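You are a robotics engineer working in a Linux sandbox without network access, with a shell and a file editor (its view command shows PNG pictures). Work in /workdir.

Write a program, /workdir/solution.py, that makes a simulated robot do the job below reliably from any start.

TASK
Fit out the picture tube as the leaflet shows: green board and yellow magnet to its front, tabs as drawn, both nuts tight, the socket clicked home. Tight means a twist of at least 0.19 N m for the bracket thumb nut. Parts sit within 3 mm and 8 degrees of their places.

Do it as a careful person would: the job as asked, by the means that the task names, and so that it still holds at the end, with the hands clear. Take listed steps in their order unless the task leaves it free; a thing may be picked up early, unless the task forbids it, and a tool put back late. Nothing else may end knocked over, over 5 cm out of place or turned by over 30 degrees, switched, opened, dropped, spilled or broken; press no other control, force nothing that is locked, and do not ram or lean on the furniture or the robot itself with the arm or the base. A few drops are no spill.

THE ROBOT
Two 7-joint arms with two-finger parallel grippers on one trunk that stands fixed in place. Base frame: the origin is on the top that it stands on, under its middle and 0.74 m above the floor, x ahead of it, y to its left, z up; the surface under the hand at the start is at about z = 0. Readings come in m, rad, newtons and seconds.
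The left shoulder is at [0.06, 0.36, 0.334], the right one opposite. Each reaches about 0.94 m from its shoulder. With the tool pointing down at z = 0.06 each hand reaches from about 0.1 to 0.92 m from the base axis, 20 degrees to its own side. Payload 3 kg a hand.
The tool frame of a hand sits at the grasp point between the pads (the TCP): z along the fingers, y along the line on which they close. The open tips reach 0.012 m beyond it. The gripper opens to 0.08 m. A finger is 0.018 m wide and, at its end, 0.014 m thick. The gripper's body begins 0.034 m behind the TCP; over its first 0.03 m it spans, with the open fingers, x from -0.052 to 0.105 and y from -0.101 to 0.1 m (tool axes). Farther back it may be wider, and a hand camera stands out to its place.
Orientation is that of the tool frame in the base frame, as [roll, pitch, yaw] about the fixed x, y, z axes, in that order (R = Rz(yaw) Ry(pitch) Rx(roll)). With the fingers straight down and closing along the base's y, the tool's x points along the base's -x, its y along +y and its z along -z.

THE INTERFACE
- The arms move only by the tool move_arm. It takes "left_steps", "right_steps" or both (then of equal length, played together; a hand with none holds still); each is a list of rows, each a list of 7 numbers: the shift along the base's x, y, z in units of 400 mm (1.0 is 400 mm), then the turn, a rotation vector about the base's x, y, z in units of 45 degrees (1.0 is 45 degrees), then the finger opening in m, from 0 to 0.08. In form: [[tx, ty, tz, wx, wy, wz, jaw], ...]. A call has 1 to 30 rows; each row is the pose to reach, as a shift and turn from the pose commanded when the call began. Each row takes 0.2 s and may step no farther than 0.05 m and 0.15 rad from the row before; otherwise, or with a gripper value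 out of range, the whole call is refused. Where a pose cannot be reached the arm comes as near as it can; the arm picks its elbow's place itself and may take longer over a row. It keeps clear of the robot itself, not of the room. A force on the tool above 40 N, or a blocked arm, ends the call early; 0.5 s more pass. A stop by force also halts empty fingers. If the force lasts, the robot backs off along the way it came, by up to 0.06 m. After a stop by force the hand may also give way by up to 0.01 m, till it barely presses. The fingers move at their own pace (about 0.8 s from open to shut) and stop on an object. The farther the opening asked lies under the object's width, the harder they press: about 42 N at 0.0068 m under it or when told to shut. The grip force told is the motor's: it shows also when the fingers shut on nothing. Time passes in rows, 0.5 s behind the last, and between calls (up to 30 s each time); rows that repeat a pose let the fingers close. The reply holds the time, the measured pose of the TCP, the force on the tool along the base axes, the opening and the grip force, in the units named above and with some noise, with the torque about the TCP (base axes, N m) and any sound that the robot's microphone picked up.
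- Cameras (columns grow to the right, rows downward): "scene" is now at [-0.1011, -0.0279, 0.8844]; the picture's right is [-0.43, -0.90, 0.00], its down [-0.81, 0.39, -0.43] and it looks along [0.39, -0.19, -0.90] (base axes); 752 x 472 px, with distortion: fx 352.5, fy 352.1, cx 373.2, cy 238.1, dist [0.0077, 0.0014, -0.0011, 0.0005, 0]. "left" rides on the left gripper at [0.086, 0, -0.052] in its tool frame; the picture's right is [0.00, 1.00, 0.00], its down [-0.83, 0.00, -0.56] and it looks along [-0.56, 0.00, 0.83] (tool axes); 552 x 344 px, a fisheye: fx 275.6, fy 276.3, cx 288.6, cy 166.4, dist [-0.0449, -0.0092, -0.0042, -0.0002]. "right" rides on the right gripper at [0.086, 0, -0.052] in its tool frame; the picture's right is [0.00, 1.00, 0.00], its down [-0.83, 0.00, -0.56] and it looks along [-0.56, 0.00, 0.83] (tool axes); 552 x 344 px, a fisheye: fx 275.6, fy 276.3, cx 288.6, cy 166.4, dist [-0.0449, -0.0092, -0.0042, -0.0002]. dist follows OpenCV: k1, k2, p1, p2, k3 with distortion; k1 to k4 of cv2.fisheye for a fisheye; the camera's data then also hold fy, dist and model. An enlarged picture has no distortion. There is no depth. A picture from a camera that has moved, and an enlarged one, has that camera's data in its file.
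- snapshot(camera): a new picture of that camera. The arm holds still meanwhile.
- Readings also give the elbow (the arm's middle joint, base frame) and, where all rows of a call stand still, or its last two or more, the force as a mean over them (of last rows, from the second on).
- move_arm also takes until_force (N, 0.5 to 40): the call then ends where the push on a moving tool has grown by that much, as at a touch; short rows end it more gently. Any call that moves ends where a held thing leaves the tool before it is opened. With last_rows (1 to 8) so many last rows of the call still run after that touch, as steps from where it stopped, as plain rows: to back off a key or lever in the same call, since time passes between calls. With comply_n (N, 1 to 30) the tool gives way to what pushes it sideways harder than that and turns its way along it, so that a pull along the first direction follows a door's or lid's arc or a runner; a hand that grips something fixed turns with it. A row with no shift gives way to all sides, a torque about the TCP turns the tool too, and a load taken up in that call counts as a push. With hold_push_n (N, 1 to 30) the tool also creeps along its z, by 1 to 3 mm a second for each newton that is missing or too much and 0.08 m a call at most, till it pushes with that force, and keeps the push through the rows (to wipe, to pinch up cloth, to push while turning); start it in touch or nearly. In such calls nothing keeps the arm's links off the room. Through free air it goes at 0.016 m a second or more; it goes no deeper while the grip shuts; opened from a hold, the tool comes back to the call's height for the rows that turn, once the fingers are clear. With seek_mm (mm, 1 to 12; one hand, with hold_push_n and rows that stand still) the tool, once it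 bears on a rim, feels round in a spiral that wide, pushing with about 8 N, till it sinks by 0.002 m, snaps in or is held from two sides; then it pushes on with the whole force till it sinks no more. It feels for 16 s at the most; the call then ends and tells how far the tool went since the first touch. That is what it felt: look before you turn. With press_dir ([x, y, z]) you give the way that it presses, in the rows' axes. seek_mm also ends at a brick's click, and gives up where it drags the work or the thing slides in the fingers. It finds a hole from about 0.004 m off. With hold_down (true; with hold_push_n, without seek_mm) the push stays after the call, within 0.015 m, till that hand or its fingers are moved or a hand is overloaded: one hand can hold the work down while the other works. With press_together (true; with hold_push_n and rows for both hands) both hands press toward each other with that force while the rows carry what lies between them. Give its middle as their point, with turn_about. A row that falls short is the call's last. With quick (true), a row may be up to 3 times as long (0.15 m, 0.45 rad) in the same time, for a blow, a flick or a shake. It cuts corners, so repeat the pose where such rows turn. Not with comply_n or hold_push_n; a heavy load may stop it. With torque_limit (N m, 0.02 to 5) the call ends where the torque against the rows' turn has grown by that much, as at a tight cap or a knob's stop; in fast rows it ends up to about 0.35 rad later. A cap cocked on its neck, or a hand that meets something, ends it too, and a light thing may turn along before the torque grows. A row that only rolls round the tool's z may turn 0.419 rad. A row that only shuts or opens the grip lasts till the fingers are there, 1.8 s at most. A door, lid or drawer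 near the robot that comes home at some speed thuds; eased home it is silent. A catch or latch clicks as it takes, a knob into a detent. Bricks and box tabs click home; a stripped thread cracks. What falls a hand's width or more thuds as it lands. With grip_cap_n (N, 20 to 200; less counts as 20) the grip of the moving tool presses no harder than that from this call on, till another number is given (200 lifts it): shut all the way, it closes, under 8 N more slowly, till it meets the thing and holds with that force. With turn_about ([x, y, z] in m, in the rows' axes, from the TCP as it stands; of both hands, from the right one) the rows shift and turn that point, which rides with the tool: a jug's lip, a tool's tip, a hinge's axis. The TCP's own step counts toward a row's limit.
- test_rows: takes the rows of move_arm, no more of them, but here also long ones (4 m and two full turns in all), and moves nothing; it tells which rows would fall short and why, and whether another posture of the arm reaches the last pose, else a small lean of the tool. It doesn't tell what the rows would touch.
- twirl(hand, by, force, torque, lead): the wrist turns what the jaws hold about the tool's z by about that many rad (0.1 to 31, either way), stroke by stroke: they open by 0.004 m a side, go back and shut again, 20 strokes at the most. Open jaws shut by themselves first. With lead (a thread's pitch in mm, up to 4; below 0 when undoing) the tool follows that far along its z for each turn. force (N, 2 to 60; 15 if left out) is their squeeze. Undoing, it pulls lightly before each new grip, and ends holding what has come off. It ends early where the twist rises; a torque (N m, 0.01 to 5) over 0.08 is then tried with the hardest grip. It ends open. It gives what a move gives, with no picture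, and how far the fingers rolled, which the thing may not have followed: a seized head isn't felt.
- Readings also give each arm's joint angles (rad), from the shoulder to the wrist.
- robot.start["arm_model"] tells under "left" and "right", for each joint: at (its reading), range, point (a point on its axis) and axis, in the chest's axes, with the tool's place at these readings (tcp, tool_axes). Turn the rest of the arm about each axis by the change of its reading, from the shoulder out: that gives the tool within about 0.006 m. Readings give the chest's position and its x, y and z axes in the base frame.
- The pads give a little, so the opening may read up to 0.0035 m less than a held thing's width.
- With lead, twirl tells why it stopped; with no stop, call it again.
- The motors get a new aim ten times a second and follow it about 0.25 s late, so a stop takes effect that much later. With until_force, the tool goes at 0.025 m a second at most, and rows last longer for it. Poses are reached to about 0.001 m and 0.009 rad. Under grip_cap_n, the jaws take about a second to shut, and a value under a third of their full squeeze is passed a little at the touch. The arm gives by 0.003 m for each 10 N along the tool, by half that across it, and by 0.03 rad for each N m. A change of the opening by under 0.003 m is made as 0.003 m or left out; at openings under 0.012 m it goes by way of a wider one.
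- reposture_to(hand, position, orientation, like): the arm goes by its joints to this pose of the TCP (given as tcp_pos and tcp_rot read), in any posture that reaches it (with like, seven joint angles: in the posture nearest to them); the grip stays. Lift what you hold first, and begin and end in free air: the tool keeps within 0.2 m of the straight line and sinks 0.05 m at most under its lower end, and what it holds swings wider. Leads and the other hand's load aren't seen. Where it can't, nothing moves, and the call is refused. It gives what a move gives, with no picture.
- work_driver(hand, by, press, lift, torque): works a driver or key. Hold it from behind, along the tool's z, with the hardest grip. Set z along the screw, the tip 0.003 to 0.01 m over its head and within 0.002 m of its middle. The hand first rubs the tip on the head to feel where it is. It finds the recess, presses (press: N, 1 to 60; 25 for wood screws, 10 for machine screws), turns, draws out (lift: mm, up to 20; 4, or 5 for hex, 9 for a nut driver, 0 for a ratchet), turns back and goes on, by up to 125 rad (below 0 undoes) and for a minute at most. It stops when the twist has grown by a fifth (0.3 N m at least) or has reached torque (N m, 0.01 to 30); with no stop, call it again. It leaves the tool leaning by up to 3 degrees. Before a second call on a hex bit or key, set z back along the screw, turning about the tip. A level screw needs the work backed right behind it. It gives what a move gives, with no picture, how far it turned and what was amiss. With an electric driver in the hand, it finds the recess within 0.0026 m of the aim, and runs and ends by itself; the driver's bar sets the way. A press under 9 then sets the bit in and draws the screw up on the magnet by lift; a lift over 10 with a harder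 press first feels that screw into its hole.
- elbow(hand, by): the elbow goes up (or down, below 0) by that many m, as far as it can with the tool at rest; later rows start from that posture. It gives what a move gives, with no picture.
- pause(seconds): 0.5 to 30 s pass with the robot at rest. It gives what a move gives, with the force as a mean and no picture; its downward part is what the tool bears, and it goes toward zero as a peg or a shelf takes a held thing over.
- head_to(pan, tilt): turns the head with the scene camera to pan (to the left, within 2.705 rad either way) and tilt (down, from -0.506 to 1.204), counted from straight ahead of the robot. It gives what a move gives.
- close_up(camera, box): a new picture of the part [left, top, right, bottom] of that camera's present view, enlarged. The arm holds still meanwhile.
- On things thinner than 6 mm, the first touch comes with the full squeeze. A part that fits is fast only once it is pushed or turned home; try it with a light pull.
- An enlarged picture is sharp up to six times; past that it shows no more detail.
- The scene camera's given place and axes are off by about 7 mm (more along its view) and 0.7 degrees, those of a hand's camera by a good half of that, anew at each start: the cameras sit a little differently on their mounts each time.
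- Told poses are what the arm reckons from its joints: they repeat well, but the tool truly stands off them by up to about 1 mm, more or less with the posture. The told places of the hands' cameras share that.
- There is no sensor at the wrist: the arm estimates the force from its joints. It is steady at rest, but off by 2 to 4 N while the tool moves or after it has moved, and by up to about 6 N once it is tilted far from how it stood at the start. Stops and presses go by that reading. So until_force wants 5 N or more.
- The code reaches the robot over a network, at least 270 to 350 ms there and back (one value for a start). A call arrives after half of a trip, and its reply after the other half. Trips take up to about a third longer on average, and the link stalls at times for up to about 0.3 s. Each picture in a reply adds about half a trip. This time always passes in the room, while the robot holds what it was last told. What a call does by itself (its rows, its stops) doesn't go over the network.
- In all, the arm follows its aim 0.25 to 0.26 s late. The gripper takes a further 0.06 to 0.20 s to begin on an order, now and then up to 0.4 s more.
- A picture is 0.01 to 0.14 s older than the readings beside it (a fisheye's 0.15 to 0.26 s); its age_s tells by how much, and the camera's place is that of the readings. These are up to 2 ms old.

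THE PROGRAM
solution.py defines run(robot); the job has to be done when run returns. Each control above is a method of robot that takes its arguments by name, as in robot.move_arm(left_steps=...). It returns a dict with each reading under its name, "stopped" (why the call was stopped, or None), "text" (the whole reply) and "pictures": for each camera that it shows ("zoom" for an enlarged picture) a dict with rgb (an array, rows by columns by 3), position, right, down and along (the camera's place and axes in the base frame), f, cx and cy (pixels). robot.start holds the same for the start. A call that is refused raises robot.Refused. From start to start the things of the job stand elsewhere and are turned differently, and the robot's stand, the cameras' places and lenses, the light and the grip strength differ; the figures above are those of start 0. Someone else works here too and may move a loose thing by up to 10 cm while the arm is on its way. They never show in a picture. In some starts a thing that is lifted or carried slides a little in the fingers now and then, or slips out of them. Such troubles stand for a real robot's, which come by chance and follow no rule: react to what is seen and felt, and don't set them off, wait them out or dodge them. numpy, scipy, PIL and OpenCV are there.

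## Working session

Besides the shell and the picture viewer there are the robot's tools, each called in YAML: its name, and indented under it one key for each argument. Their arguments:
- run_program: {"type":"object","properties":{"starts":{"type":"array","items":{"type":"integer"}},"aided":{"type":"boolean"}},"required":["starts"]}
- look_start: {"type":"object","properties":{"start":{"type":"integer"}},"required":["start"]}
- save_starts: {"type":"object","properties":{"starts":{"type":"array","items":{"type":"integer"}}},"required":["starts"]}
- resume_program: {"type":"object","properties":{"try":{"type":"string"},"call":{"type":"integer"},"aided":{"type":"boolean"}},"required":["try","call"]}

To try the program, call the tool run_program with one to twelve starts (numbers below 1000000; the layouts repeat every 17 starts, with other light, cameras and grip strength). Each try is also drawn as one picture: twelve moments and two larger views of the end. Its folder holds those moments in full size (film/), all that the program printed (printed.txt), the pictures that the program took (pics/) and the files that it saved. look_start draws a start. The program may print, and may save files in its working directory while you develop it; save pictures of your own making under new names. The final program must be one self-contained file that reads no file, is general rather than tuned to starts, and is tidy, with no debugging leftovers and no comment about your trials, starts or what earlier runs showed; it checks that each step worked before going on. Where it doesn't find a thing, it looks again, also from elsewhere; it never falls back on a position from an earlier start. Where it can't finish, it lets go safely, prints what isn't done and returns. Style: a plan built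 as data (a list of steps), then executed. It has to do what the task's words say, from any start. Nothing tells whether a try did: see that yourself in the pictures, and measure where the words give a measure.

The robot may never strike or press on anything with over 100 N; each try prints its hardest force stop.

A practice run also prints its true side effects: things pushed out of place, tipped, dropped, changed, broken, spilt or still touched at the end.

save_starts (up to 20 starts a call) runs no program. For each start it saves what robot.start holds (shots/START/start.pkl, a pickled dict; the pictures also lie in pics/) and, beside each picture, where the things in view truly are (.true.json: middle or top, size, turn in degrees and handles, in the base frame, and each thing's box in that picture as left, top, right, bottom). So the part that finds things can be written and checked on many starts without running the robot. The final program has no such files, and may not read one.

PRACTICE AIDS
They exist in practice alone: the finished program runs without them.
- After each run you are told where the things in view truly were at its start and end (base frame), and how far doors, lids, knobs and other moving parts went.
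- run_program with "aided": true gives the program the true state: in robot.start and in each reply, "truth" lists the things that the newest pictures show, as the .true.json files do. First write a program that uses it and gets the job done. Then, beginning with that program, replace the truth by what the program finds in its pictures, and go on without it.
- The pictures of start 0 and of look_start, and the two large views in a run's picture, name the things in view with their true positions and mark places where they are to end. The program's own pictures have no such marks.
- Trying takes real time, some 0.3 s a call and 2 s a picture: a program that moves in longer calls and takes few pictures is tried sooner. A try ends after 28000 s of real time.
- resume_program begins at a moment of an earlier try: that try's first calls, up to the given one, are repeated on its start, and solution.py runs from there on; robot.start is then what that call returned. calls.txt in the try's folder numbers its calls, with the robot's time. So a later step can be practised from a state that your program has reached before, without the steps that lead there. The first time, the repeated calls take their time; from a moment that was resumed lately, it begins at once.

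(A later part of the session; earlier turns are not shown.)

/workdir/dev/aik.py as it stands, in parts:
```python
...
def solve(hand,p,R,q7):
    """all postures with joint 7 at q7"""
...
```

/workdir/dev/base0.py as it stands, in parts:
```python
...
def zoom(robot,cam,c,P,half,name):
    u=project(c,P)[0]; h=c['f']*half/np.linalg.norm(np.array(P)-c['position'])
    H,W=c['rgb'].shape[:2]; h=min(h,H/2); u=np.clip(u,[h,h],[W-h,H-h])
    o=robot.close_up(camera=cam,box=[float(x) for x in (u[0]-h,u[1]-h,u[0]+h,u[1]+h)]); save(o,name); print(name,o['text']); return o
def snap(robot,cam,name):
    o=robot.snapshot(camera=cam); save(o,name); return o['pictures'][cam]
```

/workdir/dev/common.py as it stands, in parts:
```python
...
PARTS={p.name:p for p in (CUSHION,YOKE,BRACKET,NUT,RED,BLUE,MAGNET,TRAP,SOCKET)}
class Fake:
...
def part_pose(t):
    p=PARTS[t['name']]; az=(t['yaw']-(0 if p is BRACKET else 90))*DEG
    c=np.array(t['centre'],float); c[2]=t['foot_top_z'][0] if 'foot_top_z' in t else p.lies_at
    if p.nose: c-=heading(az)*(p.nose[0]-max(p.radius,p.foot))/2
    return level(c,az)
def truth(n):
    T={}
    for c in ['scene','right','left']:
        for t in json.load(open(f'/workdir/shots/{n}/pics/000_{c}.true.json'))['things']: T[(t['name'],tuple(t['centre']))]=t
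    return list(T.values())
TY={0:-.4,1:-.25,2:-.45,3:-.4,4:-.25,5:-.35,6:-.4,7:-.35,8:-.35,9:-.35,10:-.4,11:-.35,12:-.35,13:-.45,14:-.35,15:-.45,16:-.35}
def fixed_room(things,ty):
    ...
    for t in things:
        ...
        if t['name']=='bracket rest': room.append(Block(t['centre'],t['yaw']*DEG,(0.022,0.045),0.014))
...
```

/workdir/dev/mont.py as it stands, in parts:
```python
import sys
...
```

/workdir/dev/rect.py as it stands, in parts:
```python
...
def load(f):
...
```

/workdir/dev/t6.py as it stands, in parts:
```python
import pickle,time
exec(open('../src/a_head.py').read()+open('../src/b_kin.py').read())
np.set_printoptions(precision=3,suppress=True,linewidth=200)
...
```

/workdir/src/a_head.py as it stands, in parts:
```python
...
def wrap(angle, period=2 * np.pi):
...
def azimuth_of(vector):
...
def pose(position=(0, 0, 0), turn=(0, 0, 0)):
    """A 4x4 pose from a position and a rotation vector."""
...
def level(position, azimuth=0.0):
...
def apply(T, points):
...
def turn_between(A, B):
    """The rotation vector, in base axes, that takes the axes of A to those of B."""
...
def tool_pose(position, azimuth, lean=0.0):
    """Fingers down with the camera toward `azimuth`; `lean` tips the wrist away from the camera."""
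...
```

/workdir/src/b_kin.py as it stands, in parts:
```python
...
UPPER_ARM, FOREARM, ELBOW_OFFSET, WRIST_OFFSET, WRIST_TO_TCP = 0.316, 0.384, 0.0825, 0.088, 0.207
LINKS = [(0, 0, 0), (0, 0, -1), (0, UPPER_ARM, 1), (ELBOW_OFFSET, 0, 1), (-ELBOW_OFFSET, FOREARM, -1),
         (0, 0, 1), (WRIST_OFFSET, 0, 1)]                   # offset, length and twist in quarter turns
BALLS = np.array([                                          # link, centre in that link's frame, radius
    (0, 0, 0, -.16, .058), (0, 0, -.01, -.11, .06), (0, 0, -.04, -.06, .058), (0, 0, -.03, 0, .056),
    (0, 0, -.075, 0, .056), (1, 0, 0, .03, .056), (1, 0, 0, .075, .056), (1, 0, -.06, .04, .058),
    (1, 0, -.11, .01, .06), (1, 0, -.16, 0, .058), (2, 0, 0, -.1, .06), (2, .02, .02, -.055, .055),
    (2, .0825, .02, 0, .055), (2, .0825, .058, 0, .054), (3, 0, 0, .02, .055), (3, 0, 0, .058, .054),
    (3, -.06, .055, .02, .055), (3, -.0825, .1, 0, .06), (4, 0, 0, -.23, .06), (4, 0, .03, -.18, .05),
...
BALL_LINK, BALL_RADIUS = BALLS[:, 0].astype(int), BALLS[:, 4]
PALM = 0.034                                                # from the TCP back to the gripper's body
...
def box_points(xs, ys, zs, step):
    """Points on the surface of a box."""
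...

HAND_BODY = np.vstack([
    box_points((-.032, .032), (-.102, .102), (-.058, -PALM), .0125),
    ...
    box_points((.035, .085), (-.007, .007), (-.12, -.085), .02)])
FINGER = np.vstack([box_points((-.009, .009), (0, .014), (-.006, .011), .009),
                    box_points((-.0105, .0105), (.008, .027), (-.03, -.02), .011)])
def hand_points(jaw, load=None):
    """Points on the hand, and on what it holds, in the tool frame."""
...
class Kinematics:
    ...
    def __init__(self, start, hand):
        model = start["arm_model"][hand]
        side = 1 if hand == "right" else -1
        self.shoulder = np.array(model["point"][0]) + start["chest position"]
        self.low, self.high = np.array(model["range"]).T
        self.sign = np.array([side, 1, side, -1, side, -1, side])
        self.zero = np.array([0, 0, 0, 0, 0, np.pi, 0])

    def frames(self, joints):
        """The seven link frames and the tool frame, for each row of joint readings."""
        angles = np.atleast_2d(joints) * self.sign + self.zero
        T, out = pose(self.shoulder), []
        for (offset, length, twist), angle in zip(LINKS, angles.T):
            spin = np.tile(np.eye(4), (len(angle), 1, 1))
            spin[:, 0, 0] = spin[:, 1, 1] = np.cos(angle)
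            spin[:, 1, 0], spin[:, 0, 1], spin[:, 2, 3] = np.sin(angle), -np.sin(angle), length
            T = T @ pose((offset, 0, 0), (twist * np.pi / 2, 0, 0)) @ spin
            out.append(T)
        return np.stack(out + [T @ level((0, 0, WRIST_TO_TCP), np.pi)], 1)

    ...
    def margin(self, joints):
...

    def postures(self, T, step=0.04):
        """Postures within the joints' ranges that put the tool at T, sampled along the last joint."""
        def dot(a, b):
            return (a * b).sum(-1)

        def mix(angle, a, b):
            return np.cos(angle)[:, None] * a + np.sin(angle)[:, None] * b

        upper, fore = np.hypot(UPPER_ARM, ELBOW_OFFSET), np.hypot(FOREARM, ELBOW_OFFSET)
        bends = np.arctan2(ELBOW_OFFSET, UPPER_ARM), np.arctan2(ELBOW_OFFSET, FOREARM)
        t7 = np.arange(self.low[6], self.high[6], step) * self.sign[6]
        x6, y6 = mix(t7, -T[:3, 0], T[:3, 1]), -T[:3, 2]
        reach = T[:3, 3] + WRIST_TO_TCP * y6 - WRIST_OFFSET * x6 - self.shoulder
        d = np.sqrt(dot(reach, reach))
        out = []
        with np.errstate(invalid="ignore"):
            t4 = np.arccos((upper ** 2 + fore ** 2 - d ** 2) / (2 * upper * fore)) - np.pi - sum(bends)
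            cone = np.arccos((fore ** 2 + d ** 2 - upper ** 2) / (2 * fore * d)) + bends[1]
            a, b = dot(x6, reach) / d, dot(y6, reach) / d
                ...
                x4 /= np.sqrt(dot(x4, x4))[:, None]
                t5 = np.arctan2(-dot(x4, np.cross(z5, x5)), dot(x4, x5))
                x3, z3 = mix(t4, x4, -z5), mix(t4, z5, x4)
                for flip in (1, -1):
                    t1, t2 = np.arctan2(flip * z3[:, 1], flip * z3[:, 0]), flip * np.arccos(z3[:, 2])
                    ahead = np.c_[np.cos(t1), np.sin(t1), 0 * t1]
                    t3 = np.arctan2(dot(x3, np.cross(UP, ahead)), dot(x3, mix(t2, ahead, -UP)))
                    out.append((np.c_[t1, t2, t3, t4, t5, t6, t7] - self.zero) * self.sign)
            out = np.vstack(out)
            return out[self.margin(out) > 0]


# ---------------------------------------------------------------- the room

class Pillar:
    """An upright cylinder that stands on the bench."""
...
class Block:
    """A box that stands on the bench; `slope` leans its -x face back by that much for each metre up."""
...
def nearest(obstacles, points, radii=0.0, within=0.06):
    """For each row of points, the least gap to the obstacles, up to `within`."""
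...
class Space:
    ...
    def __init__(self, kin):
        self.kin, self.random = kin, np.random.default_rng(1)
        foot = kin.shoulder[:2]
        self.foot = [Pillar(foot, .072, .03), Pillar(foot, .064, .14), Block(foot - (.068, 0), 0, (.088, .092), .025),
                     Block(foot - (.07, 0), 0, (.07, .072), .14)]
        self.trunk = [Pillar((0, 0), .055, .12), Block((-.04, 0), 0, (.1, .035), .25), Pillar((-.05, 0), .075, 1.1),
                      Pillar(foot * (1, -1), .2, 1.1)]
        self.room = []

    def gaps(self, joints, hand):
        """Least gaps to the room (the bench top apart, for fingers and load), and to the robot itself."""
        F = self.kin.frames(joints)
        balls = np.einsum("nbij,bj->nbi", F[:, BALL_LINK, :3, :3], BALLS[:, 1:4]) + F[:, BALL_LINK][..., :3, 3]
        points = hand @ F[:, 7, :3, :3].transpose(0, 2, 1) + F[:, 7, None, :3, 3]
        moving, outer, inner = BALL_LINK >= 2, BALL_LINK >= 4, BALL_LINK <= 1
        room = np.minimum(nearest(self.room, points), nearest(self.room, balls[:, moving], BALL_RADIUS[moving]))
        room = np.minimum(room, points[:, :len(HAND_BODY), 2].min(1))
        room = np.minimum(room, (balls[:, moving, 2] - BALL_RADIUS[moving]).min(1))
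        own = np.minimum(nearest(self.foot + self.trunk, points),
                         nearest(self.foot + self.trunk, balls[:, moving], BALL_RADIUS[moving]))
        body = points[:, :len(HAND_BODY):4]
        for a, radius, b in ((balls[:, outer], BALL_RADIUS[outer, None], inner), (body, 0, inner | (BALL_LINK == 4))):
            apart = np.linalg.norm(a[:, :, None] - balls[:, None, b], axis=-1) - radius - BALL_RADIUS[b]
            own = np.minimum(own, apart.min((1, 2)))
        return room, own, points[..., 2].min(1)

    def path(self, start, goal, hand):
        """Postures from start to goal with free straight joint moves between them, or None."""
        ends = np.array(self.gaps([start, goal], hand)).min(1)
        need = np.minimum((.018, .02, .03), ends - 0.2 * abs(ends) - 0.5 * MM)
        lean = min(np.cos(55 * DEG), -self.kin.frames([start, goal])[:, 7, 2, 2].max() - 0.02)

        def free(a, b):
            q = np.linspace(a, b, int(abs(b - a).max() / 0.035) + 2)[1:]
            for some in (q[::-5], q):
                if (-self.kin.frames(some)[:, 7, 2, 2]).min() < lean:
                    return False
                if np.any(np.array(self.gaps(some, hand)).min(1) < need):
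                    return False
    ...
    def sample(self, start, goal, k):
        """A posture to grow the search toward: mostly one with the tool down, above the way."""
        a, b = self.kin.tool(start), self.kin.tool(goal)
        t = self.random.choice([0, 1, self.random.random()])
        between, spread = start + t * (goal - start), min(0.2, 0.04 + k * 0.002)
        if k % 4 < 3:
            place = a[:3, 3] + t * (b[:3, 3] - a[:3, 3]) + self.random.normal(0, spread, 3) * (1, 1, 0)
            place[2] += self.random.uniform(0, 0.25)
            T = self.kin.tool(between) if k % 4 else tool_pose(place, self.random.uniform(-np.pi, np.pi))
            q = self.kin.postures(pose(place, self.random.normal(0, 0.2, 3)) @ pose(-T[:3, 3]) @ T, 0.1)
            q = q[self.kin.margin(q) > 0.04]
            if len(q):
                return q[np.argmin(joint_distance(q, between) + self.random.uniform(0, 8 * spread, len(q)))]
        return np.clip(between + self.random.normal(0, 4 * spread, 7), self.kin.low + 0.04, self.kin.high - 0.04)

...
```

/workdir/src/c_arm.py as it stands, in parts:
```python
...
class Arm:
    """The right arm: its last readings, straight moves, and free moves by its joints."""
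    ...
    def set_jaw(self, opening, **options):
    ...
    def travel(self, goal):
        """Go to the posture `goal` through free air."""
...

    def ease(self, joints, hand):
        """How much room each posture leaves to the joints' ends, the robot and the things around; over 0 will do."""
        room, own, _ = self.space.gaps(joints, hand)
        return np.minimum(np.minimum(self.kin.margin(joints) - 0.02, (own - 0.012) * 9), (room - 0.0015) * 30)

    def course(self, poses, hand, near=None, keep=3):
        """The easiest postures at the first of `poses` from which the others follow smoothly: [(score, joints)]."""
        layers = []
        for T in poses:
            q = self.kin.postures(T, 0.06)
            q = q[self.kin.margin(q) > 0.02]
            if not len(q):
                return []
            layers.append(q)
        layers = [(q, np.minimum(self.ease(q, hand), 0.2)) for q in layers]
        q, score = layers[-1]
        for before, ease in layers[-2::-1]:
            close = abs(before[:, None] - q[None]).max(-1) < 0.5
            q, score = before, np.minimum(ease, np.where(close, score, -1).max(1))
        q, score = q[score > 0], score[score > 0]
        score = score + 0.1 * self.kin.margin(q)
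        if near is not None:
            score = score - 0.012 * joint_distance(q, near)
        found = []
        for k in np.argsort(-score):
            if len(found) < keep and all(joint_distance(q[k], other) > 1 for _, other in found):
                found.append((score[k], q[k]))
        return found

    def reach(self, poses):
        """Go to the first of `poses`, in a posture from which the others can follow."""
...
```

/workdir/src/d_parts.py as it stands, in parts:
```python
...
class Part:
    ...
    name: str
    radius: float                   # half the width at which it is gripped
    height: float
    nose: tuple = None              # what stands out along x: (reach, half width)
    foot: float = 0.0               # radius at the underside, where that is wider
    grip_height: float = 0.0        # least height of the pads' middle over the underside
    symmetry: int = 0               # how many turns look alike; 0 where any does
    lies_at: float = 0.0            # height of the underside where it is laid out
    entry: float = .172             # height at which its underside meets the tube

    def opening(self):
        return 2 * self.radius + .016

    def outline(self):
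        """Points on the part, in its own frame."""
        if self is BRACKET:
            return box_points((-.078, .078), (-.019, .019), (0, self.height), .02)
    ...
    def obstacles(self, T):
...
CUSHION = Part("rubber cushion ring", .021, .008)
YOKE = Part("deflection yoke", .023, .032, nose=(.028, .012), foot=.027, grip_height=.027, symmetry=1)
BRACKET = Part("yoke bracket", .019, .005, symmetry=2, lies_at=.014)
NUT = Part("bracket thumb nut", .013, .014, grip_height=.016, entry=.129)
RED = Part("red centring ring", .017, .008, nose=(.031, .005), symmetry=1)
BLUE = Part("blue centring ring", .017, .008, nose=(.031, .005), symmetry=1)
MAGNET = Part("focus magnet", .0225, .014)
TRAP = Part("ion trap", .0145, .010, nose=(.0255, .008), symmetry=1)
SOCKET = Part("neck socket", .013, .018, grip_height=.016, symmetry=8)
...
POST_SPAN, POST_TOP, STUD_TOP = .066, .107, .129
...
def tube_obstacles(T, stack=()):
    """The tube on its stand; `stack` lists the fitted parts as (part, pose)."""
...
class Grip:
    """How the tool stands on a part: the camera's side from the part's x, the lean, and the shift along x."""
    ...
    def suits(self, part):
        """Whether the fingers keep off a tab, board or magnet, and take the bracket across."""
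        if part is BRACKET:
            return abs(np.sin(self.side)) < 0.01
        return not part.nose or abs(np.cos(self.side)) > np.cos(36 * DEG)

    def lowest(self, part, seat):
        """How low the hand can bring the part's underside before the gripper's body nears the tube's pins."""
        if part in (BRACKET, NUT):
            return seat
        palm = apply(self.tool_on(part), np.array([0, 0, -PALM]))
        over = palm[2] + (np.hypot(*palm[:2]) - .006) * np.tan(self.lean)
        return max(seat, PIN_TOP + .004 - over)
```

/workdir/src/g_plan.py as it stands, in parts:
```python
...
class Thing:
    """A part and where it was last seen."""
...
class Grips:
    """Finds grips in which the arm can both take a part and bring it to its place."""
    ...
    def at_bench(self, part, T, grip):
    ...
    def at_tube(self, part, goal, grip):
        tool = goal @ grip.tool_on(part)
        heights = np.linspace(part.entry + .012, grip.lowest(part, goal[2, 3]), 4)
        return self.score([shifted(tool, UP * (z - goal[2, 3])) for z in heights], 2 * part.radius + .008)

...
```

```bash
cd /workdir; python3 - <<'E'
s=open('src/b_kin.py').read()
a=s.index('    def gaps(self, joints, hand):'); b=s.index('    def path(self')
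s=s[:a]+'''    def hand_gaps(self, tools, hand):
        """For each tool pose, the hand's least gaps to the room and to the robot's fixed body, and its height."""
        points = hand @ tools[:, :3, :3].transpose(0, 2, 1) + tools[:, None, :3, 3]
        room = np.minimum(nearest(self.room, points), points[:, :len(HAND_BODY), 2].min(1) + .003)
        return room, nearest(self.body, points), points[..., 2].min(1)

    def arm_gaps(self, joints):
        """For each posture, the links' least gaps to the room and to the robot."""
        F = self.kin.frames(joints)
        balls = (F[:, BALL_LINK, :3, :3] @ BALLS[:, 1:4, None])[..., 0] + F[:, BALL_LINK][..., :3, 3]
        moving, outer, inner = BALL_LINK >= 2, BALL_LINK >= 4, BALL_LINK <= 1
        room = np.minimum(nearest(self.room, balls[:, moving], BALL_RADIUS[moving]),
                          (balls[:, moving, 2] - BALL_RADIUS[moving]).min(1))
        apart = np.linalg.norm(balls[:, outer, None] - balls[:, None, inner], axis=-1)
        own = np.minimum(nearest(self.body, balls[:, moving], BALL_RADIUS[moving]),
                         (apart - BALL_RADIUS[outer, None] - BALL_RADIUS[inner]).min((1, 2)))
        near = inner | (BALL_LINK == 4)
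        local = (balls[:, near] - F[:, 7, None, :3, 3]) @ F[:, 7, :3, :3]
        outside = np.maximum(HAND_BOXES[:, :, 0] - local[:, :, None], local[:, :, None] - HAND_BOXES[:, :, 1])
        apart = np.linalg.norm(np.maximum(outside, 0), axis=-1).min(2) - BALL_RADIUS[near]
        return room, np.minimum(own, apart.min(1))

    def gaps(self, joints, hand):
        """Least gaps to the room and to the robot, and the height of the hand's lowest point."""
        room, own, height = self.hand_gaps(self.kin.frames(joints)[:, 7], hand)
        return (*np.minimum((room, own), self.arm_gaps(joints)), height)

'''+s[b:]
a=s.index('HAND_BODY = '); b=s.index('FINGER = ')
s=s[:a]+'''HAND_BOXES = np.array([[(-.032, .032), (-.102, .102), (-.058, -PALM)], [(-.032, .032), (-.102, .102), (-.115, -.08)],
                       [(-.052, -.036), (-.016, .016), (-.11, -.044)], [(.074, .108), (-.015, .015), (-.08, -.044)],
                       [(.035, .085), (-.007, .007), (-.12, -.085)]])
HAND_BODY = np.vstack([box_points(*box, step) for box, step in zip(HAND_BOXES, (.0125, .035, .016, .016, .02))])
'''+s[b:]
a=s.index('        self.foot = ['); b=s.index('        self.room = []')
s=s[:a]+'''        self.body = [Pillar(foot, .072, .03), Pillar(foot, .064, .14), Block(foot - (.068, 0), 0, (.088, .092), .025),
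                     Block(foot - (.07, 0), 0, (.07, .072), .14), Pillar((0, 0), .055, .12),
                     Block((-.04, 0), 0, (.1, .035), .25), Pillar((-.05, 0), .075, 1.1),
                     Block(foot * (1, -1) + (.1, 0), 0, (.35, .12), 1.1)]
'''+s[b:]
s=s.replace('''    def postures(self, T, step=0.04):
        """Postures within the joints' ranges that put the tool at T, sampled along the last joint."""''','''    def postures(self, T):
        """Postures within the joints' ranges that put the tool at T: closest together where the range runs out."""''')
s=s.replace("np.arange(self.low[6], self.high[6], step)","np.arange(self.low[6], self.high[6], 0.008)")
s=s.replace('''            out = np.vstack(out)
            return out[self.margin(out) > 0]
''','''            out = np.vstack(out)
            out = out[self.margin(out) > 0.01]
        way = np.cumsum(abs(np.diff(out, axis=0, prepend=9)).max(1) / np.clip(self.margin(out), 0.03, 0.2))
        return out[np.diff(way.astype(int), prepend=-1) > 0]
''')
s=s.replace("@ pose(-T[:3, 3]) @ T, 0.1)","@ pose(-T[:3, 3]) @ T)")
s=s.replace('''        T, out = pose(self.shoulder), []
        for (offset, length, twist), angle in zip(LINKS, angles.T):''','''        T, out = self.mount, []
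        for (_, length, _), joint, angle in zip(LINKS, self.joints, angles.T):''')
s=s.replace("T = T @ pose((offset, 0, 0), (twist * np.pi / 2, 0, 0)) @ spin","T = T @ joint @ spin")
s=s.replace("[T @ level((0, 0, WRIST_TO_TCP), np.pi)]","[T @ self.flange]")
s=s.replace('''        self.zero = np.array([0, 0, 0, 0, 0, np.pi, 0])
''','''        self.zero = np.array([0, 0, 0, 0, 0, np.pi, 0])
        self.mount, self.flange = pose(self.shoulder), level((0, 0, WRIST_TO_TCP), np.pi)
        self.joints = [pose((offset, 0, 0), (twist * np.pi / 2, 0, 0)) for offset, _, twist in LINKS]
''')
open('src/b_kin.py','w').write(s)
s=open('src/c_arm.py').read()
a=s.index('    def ease(self'); b=s.index('        q, score = layers[-1]')
s=s[:a]+'''    def course(self, poses, hand, near=None, keep=3):
        """The easiest postures at the first of `poses` from which the others follow smoothly: [(score, joints)].

        The score is the least room that the way leaves to the joints' ends, the robot and the things around.
        """
        def ease(room, own, *_):
            return np.minimum((own - .005) * 8, (room - .0015) * 25)

        limit, layers = min(0.2, ease(*self.space.hand_gaps(np.array(poses), hand)).min()), []
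        for T in poses:
            q = self.kin.postures(T) if limit > 0 else []
            if not len(q):
                return []
            layers.append((q, np.minimum(np.minimum(ease(*self.space.arm_gaps(q)), self.kin.margin(q)), limit)))
'''+s[b:]
s=s.replace("for before, ease in layers","for before, here in layers").replace("np.minimum(ease, np.where(close","np.minimum(here, np.where(close")
open('src/c_arm.py','w').write(s)
s=open('src/d_parts.py').read()
s=s.replace("    entry: float","    free: float = np.pi             # how far the closing line may turn from square to the nose\n    entry: float")
s=s.replace("grip_height=.027, symmetry=1)","grip_height=.027, symmetry=1, free=38 * DEG)").replace("nose=(.031, .005), symmetry=1)","nose=(.031, .005), symmetry=1, free=44 * DEG)").replace("nose=(.0255, .008), symmetry=1)","nose=(.0255, .008), symmetry=1, free=26 * DEG)")
s=s.replace("symmetry=2, lies_at=.014)","symmetry=2, lies_at=.014, free=DEG)")
a=s.index("        if part is BRACKET:\n            return abs(np.sin"); b=s.index("    def lowest")
s=s[:a]+"        return abs(wrap(self.side, np.pi)) <= part.free\n\n"+s[b:]
s=s.replace("grip_height=.016, entry=.129","grip_height=.012, entry=.129")
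open('src/d_parts.py','w').write(s)
s=open('src/g_plan.py').read()
s=s.replace("np.linspace(part.entry + .012, grip.lowest(part, goal[2, 3]), 4)","np.linspace(part.entry + .008, grip.lowest(part, goal[2, 3]) + .006, 3)")
open('src/g_plan.py','w').write(s)
E
cat > dev/t11.py <<'E'
from common import *
ORDER=[(CUSHION,.067,0),(YOKE,.075,0),(BRACKET,.107,90),(NUT,.112,1),(NUT,.112,-1),(RED,.112,-47.5),(BLUE,.120,47.5),(MAGNET,.128,0),(TRAP,.142,0),(SOCKET,.158,0)]
for n in map(int,sys.argv[1:]):
    A=Arm(Fake(n)); G=Grips(A); tr=truth(n); ty=TY[n]; tube=level((0.26,ty,0),np.pi)
    things=[Thing(PARTS[t['name']],part_pose(t)) for t in tr if t['name'] in PARTS]
    fixed=fixed_room(tr,ty); stack=[]; out=[]; t0=time.time()
    for part,z,a in ORDER:
        c=[t for t in things if t.part is part]
        if part is NUT:
            p=apply(tube,np.array([0,a*POST_SPAN,z])); goal=level(p,azimuth_of(p-tube[:3,3]))
        else: goal=tube@level((0,0,z),a*DEG)
        if not c: stack.append((part,goal)); continue
        th=c[0]; things=[t for t in things if t is not th]
        A.space.room=fixed+tube_obstacles(tube,stack)+[o for t in things for o in t.part.obstacles(t.T)]
        if part is not BRACKET:
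          res=[]
          for lean in (0,20,35,45,50,-10,-20):
            res+=[(G.at_bench(part,th.T,g),lean,round(wrap(side*DEG+azimuth_of(th.T[:3,0]))/DEG)) for side in range(0,360,12) for g in [Grip(side*DEG,lean*DEG)] if g.suits(part)]
            if max(res)[0]>0.12: break
          res.sort(reverse=True)
          if res[0][0]<0.12: print(n,ty,part.name,th.T[:2,3],'nose %.0f'%(azimuth_of(th.T[:3,0])/DEG),'r %.3f'%np.hypot(*(th.T[:2,3]-(.06,-.36))),[(round(float(r[0]),3),*r[1:]) for r in res[:3]],flush=True)
        stack.append((part,goal))
    print(n,'%.0fs'%(time.time()-t0),flush=True)
E
cd dev; export OMP_NUM_THREADS=1 OPENBLAS_NUM_THREADS=1; (python3 t11.py 0 1 2 3 4 5 6 7 8 > /tmp/a.txt &  python3 t11.py 9 10 11 12 13 14 15 16 > /tmp/b.txt; wait); cat /tmp/a.txt /tmp/b.txt
```

```text
0 3s
1 -0.25 rubber cushion ring [ 0.097 -0.021] nose -96 r 0.341 [(0.0, 50, 168), (0.0, 50, 156), (0.0, 50, 144)]
1 -0.25 deflection yoke [ 0.066 -0.154] nose -152 r 0.206 [(0.109, 35, 172), (0.099, 50, -176), (0.096, -10, -8)]
1 -0.25 bracket thumb nut [ 0.179 -0.461] nose -164 r 0.156 [(0.0, 50, 172), (0.0, 50, 160), (0.0, 50, 148)]
1 2s
2 2s
3 3s
4 -0.25 rubber cushion ring [ 0.137 -0.216] nose 163 r 0.163 [(0.085, 20, -173), (0.082, 20, -161), (0.052, 45, -89)]
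4 -0.25 bracket thumb nut [ 0.208 -0.455] nose 158 r 0.176 [(0.052, 35, -130), (0.048, -10, 62), (0.038, 50, -142)]
4 3s
5 -0.35 rubber cushion ring [0.083 0.009] nose 171 r 0.370 [(0.0, 50, 171), (0.0, 50, 159), (0.0, 50, 147)]
5 -0.35 deflection yoke [ 0.13  -0.474] nose -122 r 0.134 [(0.083, -10, -86), (0.072, -20, -86), (0.058, 45, 94)]
5 -0.35 ion trap [ 0.289 -0.236] nose 151 r 0.260 [(0.098, 50, -53), (0.093, 45, -53), (0.0, 50, 175)]
5 3s
6 3s
7 3s
8 -0.35 bracket thumb nut [ 0.153 -0.421] nose -68 r 0.111 [(0.0, 50, 172), (0.0, 50, 160), (0.0, 50, 148)]
8 3s
9 3s
10 3s
11 3s
12 -0.35 deflection yoke [ 0.132 -0.493] nose 56 r 0.151 [(0.082, 20, 80), (0.063, -10, -88), (0.054, -10, -100)]
12 4s
13 -0.45 rubber cushion ring [ 0.024 -0.182] nose 84 r 0.182 [(0.066, -10, 60), (0.05, 35, -156), (0.047, -10, 36)]
13 4s
14 3s
15 3s
16 -0.35 red centring ring [ 0.094 -0.009] nose -166 r 0.352 [(0.0, 50, 170), (0.0, 50, 158), (0.0, 50, 50)]
16 3s
```

```bash
cd /workdir; cat > solution.py <<E
$(cat src/[a-y]_*.py)
$(sed -n '/^def save/,$p' dev/base0.py)
import pickle
from PIL import Image
def run(robot):
    A=Arm(robot)
    s=robot.start
    d=np.array([0.42,0.36,0.35])-s['left_tcp_pos']; n=int(np.linalg.norm(d)/0.045)+1
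    robot.move_arm(left_steps=[[*map(float,d*(i+1)/n/0.4),0,0,0,0.08] for i in range(n)])
    A.space.room=[Block((0.3,-0.3),0,(0.5,0.8),0.0),Pillar((0.26,-0.25),0.1,0.18),Block((0.6,-0.3),0,(0.13,0.8),0.27,0.5)]
    for k,(p,az,lean) in enumerate([((0.25,0.0,0.2),0,-15),((0.25,-0.05,0.2),180,70),((0.12,-0.15,0.2),90,60),((0.62,-0.25,0.36),180,20),((0.3,-0.5,0.33),180,35),((0.25,-0.1,0.33),180,35),((0.15,-0.66,0.33),90,35)]):
        try: A.reach([tool_pose(p,az*DEG,lean*DEG)])
        except Failed as e: print(k,e); continue
        print(k,A.T[:3,3],A.joints,A.stopped)
        c=snap(robot,'right',f'v{k}')
        if k<3: zoom(robot,'right',c,(0,0,0.08),0.15,f'z{k}')
E
sed -i 's/np.cos(55 \* DEG)/np.cos(55 * DEG)/' solution.py
```

```text
(no output)
```

run_program:
  starts: [1]

```text
start 1: the program ran to its end; ended at 30 s after 16 calls; force stops 0; side effects: none; picture: runs/007_start1/film.png
truly, at the start (base frame, m): rubber cushion ring middle [0.097, -0.021, 0.004], turned -6.0 degrees; deflection yoke middle [0.066, -0.154, 0.016], turned -62.0 degrees; yoke bracket middle [0.271, -0.389, 0.017], turned -8.0 degrees; red centring ring middle [0.344, -0.07, 0.004], turned 168.0 degrees; blue centring ring middle [0.155, -0.15, 0.004], turned -177.0 degrees; focus magnet middle [0.214, -0.097, 0.007], turned -96.0 degrees; ion trap middle [0.288, 0.028, 0.005], turned -23.0 degrees; bracket thumb nut middle [0.179, -0.461, 0.007], turned -74.0 degrees; bracket thumb nut middle [0.286, -0.461, 0.007], turned -102.0 degrees; neck socket middle [0.378, -0.471, 0.009], turned -89.0 degrees; bracket rest middle [0.271, -0.389, 0.007], turned -98.0 degrees; picture tube middle [0.257, -0.25, 0.086], turned -90.0 degrees; tall glass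 tube middle [0.229, -0.548, 0.053], turned -90.0 degrees; picture tube leaflet middle [0.55, -0.211, 0.133], turned -101.0 degrees; yellow coil can middle [0.177, -0.548, 0.037], turned -90.0 degrees; black metal tube middle [0.229, -0.598, 0.036], turned -90.0 degrees
truly, at the end (base frame, m): rubber cushion ring middle [0.097, -0.021, 0.004], turned -6.0 degrees; deflection yoke middle [0.066, -0.154, 0.016], turned -62.0 degrees; yoke bracket middle [0.271, -0.389, 0.017], turned -8.0 degrees; red centring ring middle [0.344, -0.07, 0.004], turned 168.0 degrees; blue centring ring middle [0.155, -0.15, 0.004], turned -177.0 degrees; focus magnet middle [0.214, -0.097, 0.007], turned -96.0 degrees; ion trap middle [0.288, 0.028, 0.005], turned -23.0 degrees; bracket thumb nut middle [0.179, -0.461, 0.007], turned -74.0 degrees; bracket thumb nut middle [0.286, -0.461, 0.007], turned -102.0 degrees; neck socket middle [0.378, -0.471, 0.009], turned -89.0 degrees; red metal tube middle [0.177, -0.598, 0.036], turned -90.0 degrees; turret leaflet middle [0.564, 0.38, 0.133], turned -90.0 degrees; tube shield middle [0.073, -0.598, 0.043], turned -90.0 degrees; miniature tube middle [0.125, -0.598, 0.035], turned -90.0 degrees; tall glass tube middle [0.229, -0.548, 0.053], turned -90.0 degrees; tube shield middle [0.125, -0.548, 0.043], turned -90.0 degrees
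0 [ 2.496e-01 -1.000e-04  1.999e-01] [ 0.368 -0.161  0.654  2.569  0.408  0.89  -2.426] None
z0 1.92 times; it has an f, cx and cy of its own
1 [ 0.2504 -0.05    0.1996] [0.328 0.288 0.342 2.267 0.572 1.665 0.421] None
z1 1.73 times; it has an f, cx and cy of its own
2 the arm can't get there
3 [ 0.6191 -0.2494  0.3601] [0.049 0.278 0.145 1.588 0.024 1.621 0.19 ] None
4 [ 0.3002 -0.5002  0.3299] [-0.129 -0.469 -0.216  2.512 -0.267  1.686 -0.243] None
5 [ 0.2494 -0.0996  0.3299] [ 0.281 -0.436  0.384  2.473  0.476  1.621  0.482] None
6 [ 0.1511 -0.6599  0.33  ] [-0.579 -0.435 -0.714  2.391 -0.049  1.662  0.414] None
```

```bash
cd /workdir; R=runs/007_start1; python3 dev/mont.py 3 552 0 $R/z0_zoom.png $R/z1_zoom.png $R/v3_right.png $R/v4_right.png $R/v5_right.png $R/v6_right.png
```

```text
(no output)
```

View /workdir/pics/a.png

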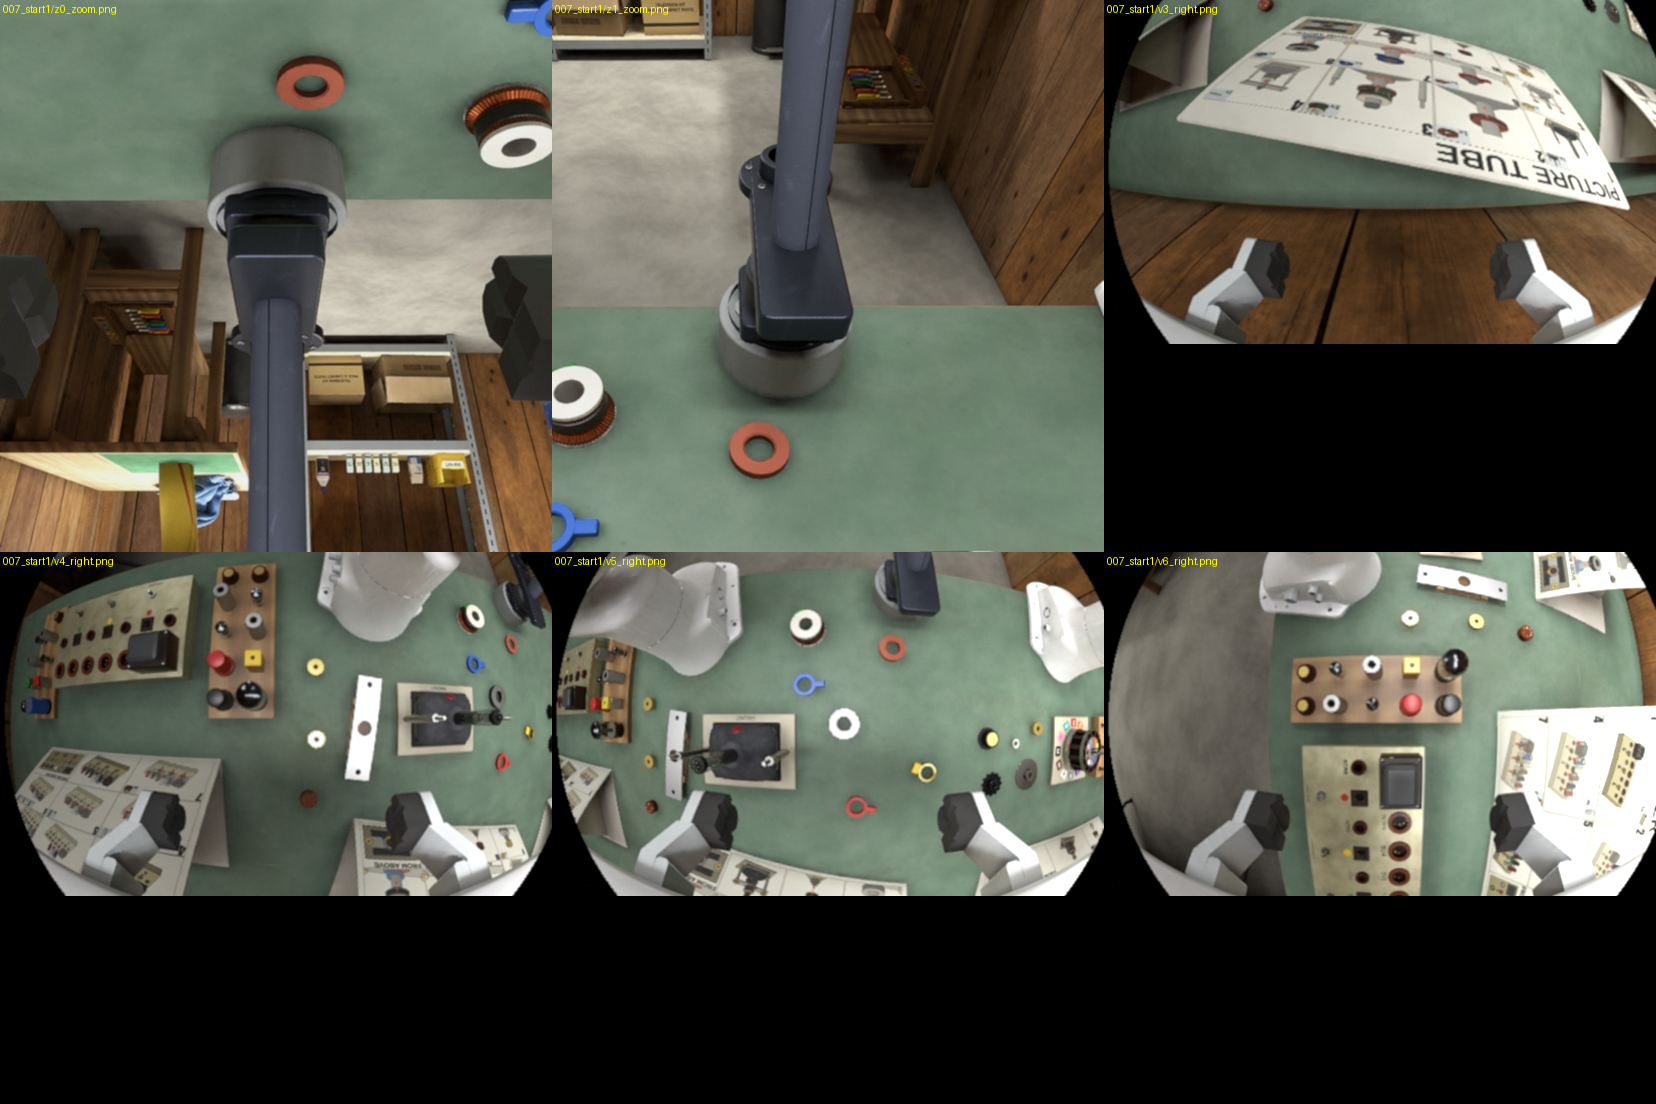

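```bash
cd /workdir/dev; cat > t12.py <<'E'
from rect import *
np.set_printoptions(precision=3,suppress=True)
a=load('../runs/007_start1/z0.pkl'); b=load('../runs/007_start1/z1.pkl')
def ray(c,u):
    d=np.array(c['along'])+np.array(c['right'])*(u[0]-c['cx'])/c['f']+np.array(c['down'])*(u[1]-c['cy'])/c['f']; return np.array(c['position']),d/np.linalg.norm(d)
def tri(u,v):
    A=0;B=0
    for o,d in (ray(a,u),ray(b,v)):
        M=np.eye(3)-np.outer(d,d); A=A+M; B=B+M@o
    return np.linalg.solve(A,B)
print(a['position'],b['position'],a['right'])
print('box',tri((228,257),(300,316)),tri((325,257),(205,316)))
print('pole foot front',tri((278,298),(245,250)))
print('cyl front bottom',tri((278,126),(232,398)),'top',tri((278,176),(232,360)))
print('ring',tri((311,82),(207,449)))
for u in ((250,540),(303,540),(255,310),(300,310)):
    o,d=ray(a,u); print([ (o+d*(x-o[0])/d[0]) for x in (-0.03,-0.05)])
for u in ((234,5),(300,5)):
    o,d=ray(b,u); print([ (o+d*(x-o[0])/d[0]) for x in (-0.03,-0.05)])
E
python3 t12.py
```

```text
[0.346 0.001 0.228] [ 0.269 -0.05   0.299] [ 0.001 -1.     0.003]
box [0.061 0.028 0.102] [ 0.06  -0.027  0.101]
pole foot front [0.002 0.001 0.104]
cyl front bottom [ 0.042  0.001 -0.005] top [ 0.031 -0.001  0.029]
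ring [ 0.088 -0.021 -0.006]
[array([-0.03 ,  0.015,  0.222]), array([-0.05 ,  0.015,  0.222])]
[array([-0.03 , -0.014,  0.222]), array([-0.05 , -0.015,  0.222])]
[array([-0.03 ,  0.015,  0.1  ]), array([-0.05 ,  0.016,  0.093])]
[array([-0.03 , -0.017,  0.1  ]), array([-0.05 , -0.017,  0.093])]
[array([-0.03 , -0.016,  0.224]), array([-0.05 , -0.014,  0.219])]
[array([-0.03 ,  0.016,  0.224]), array([-0.05 ,  0.021,  0.219])]
```

```bash
cd /workdir; python3 - <<'E'
s=open('src/b_kin.py').read()
s=s.replace('''Pillar((0, 0), .055, .12),
                     Block((-.04, 0), 0, (.1, .035), .25), Pillar((-.05, 0), .075, 1.1),''','''Pillar((0, 0), .052, .04),
                     Block((-.04, 0), 0, (.104, .028), .11), Pillar((-.025, 0), .035, 1.1),''')
open('src/b_kin.py','w').write(s)
E
cat > solution.py <<E
$(cat src/[a-y]_*.py)
np.set_printoptions(precision=3,suppress=True,linewidth=200)
import re
def run(robot):
    A=Arm(robot)
    s=robot.start
    d=np.array([0.42,0.36,0.35])-s['left_tcp_pos']; n=int(np.linalg.norm(d)/0.045)+1
    robot.move_arm(left_steps=[[*map(float,d*(i+1)/n/0.4),0,0,0,0.08] for i in range(n)])
    A.space.room=[Pillar((0.26,-0.25),0.1,0.18),Block((0.6,-0.3),0,(0.13,0.8),0.27,0.5),Block((0.125,-0.573),0,(0.135,0.055),0.105),Pillar((.066,-.154),.03,.035)]
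    def probe(name,goals):
        rows=[]
        for G in goals: rows.append([*map(float,np.r_[(G[:3,3]-A.T[:3,3])/0.4,turn_between(A.T,G)/(np.pi/4),0.05])])
        t=robot.test_rows(right_steps=rows)['text']
        m=re.search(r'row (\d+):',t)
        if m:
            k=int(m.group(1))-1; print(name,goals[k][:3,3],'my gap',A.space.hand_gaps(np.array(goals[k:k+1]),hand_points(.05))[1],t[t.index('('):][:130])
        else: print(name,t)
    A.reach([tool_pose((0.2,0.0,0.1),np.pi,40*DEG)])
    for az,lean in ((180,50),(180,40),(180,20),(180,0),(150,50),(210,50),(120,50),(240,50),(0,0),(0,-20),(90,0)):
        if az==0 and lean==0: A.reach([tool_pose((0.22,0.0,0.1),0,0)])
        probe((az,lean),[tool_pose((0.2,0,0.02),az*DEG,lean*DEG)]+[tool_pose((x,0.009,0.016),az*DEG,lean*DEG) for x in np.arange(0.17,0.04,-0.005)])
    A.reach([tool_pose((0.3,-0.42,0.1),165*DEG,45*DEG)]); print(A.joints)
    for az,lean in ((165,50),(165,45),(165,40),(147,50),(120,50),(100,50)):
        probe((az,lean),[tool_pose((0.3,-0.42,0.02),az*DEG,lean*DEG)]+[tool_pose((x,-0.421,0.016),az*DEG,lean*DEG) for x in np.arange(0.23,0.1,-0.005)])
    c=A.course([tool_pose((0.24,-0.44,0.07),-30*DEG,-10*DEG),tool_pose((0.2,-0.44,0.04),-30*DEG,-10*DEG)],hand_points(.05)); print(c)
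    A.set_jaw(.05)
    A.travel(c[0][1]); print(A.joints)
    for az,lean in ((-30,-20),(-30,-10),(-30,0)):
        probe((az,lean),[tool_pose((0.22,-0.43,0.03),az*DEG,lean*DEG)]+[tool_pose((x,-0.421,0.016),az*DEG,lean*DEG) for x in np.arange(0.22,0.1,-0.005)])
E
```

```text
(no output)
```

run_program:
  starts: [1]
  aided: true

```text
start 1: the program crashed; ended at 15 s after 15 calls; force stops 0; side effects: none; picture: runs/008_start1/film.png
truly, at the start (base frame, m): rubber cushion ring middle [0.097, -0.021, 0.004], turned -6.0 degrees; deflection yoke middle [0.066, -0.154, 0.016], turned -62.0 degrees; yoke bracket middle [0.271, -0.389, 0.017], turned -8.0 degrees; red centring ring middle [0.344, -0.07, 0.004], turned 168.0 degrees; blue centring ring middle [0.155, -0.15, 0.004], turned -177.0 degrees; focus magnet middle [0.214, -0.097, 0.007], turned -96.0 degrees; ion trap middle [0.288, 0.028, 0.005], turned -23.0 degrees; bracket thumb nut middle [0.179, -0.461, 0.007], turned -74.0 degrees; bracket thumb nut middle [0.286, -0.461, 0.007], turned -102.0 degrees; neck socket middle [0.378, -0.471, 0.009], turned -89.0 degrees; bracket rest middle [0.271, -0.389, 0.007], turned -98.0 degrees; picture tube middle [0.257, -0.25, 0.086], turned -90.0 degrees; tall glass tube middle [0.229, -0.548, 0.053], turned -90.0 degrees; picture tube leaflet middle [0.55, -0.211, 0.133], turned -101.0 degrees; yellow coil can middle [0.177, -0.548, 0.037], turned -90.0 degrees; black metal tube middle [0.229, -0.598, 0.036], turned -90.0 degrees
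truly, at the end (base frame, m): rubber cushion ring middle [0.097, -0.021, 0.004], turned -6.0 degrees; deflection yoke middle [0.066, -0.154, 0.016], turned -62.0 degrees; yoke bracket middle [0.271, -0.389, 0.017], turned -8.0 degrees; red centring ring middle [0.344, -0.07, 0.004], turned 168.0 degrees; blue centring ring middle [0.155, -0.15, 0.004], turned -177.0 degrees; focus magnet middle [0.214, -0.097, 0.007], turned -96.0 degrees; ion trap middle [0.288, 0.028, 0.005], turned -23.0 degrees; bracket thumb nut middle [0.179, -0.461, 0.007], turned -74.0 degrees; bracket thumb nut middle [0.286, -0.461, 0.007], turned -102.0 degrees; neck socket middle [0.378, -0.471, 0.009], turned -89.0 degrees; channel knob middle [0.24, 0.145, 0.01], turned -90.0 degrees; detent star middle [0.32, 0.16, 0.006], turned -90.0 degrees; nylon collar middle [0.25, 0.205, 0.005], turned -90.0 degrees; picture tube middle [0.257, -0.25, 0.086], turned -90.0 degrees; turret thumb nut middle [0.225, 0.26, 0.007], turned -90.0 degrees; retaining plate middle [0.31, 0.245, 0.007], turned -90.0 degrees
(180, 50) every row is in reach
(180, 40) [0.055 0.009 0.016] my gap [-0.013] (row 25: the arm would meet the robot's body; short by 0.004 m and 0.0 rad; no clear posture reaches the last pose from here; it d
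(180, 20) [0.095 0.009 0.016] my gap [-0.022] (row 17: the arm would meet the robot's body; short by 0.003 m and 0.0 rad; no clear posture reaches the last pose from here; it d
(180, 0) [0.14  0.009 0.016] my gap [-0.022] (row 8: the arm would meet the robot's body; short by 0.003 m and 0.0 rad; no clear posture reaches the last pose from here)
(150, 50) [0.06  0.009 0.016] my gap [-0.022] (row 24: the arm would meet the robot's body; short by 0.007 m and 0.0 rad; no clear posture reaches the last pose from here)
(210, 50) [0.045 0.009 0.016] my gap [-0.021] (row 27: the arm would meet the robot's body; short by 0.007 m and 0.0 rad; no clear posture reaches the last pose from here; it d
(120, 50) [0.095 0.009 0.016] my gap [-0.01] (row 17: the arm would meet the robot's body; short by 0.004 m and 0.0 rad; no clear posture reaches the last pose from here)
(240, 50) [0.085 0.009 0.016] my gap [-0.014] (row 19: the arm would meet the robot's body; short by 0.003 m and 0.0 rad; no clear posture reaches the last pose from here)
(0, 0) [0.08  0.009 0.016] my gap [-0.021] (row 20: the arm would meet the robot's body; short by 0.006 m and 0.0 rad; no clear posture reaches the last pose from here)
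(0, -20) [0.06  0.009 0.016] my gap [-0.022] (row 24: the arm would meet the robot's body; short by 0.008 m and 0.0 rad; no clear posture reaches the last pose from here; it d
(90, 0) [0.13  0.009 0.016] my gap [-0.026] (row 10: the arm would meet the robot's body; short by 0.004 m and 0.0 rad; no clear posture reaches the last pose from here)
Traceback (most recent call last):
  File "solution.py", line 633, in run
    A.reach([tool_pose((0.3,-0.42,0.1),165*DEG,45*DEG)]); print(A.joints)
    ~~~~~~~^^^^^^^^^^^^^^^^^^^^^^^^^^^^^^^^^^^^^^^^^^^^^
  File "solution.py", line 432, in reach
    raise Failed("the arm can't get there")
<run_path>.Failed: the arm can't get there
```

```bash
cd /workdir; python3 - <<'E'
s=open('solution.py').read()
a=s.index("    A.reach([tool_pose((0.2,0.0,0.1)"); b=s.index("    A.reach([tool_pose((0.3,-0.42")
s=s[:a]+s[b:]
s=s.replace("Pillar((0.26,-0.25),0.1,0.18),","*tube_obstacles(level((0.26,-0.25,0),np.pi)),").replace("(0.3,-0.42,0.1)","(0.3,-0.42,0.14)").replace("(0.24,-0.44,0.07)","(0.24,-0.44,0.1)").replace("tool_pose((0.2,-0.44,0.04),-30*DEG,-10*DEG)","tool_pose((0.23,-0.44,0.085),-30*DEG,-10*DEG)")
s=s.replace("if m:\n","if m and 0:\n        pass\n        if m:\n") if 0 else s
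open('solution.py','w').write(s)
E
```

```text
(no output)
```

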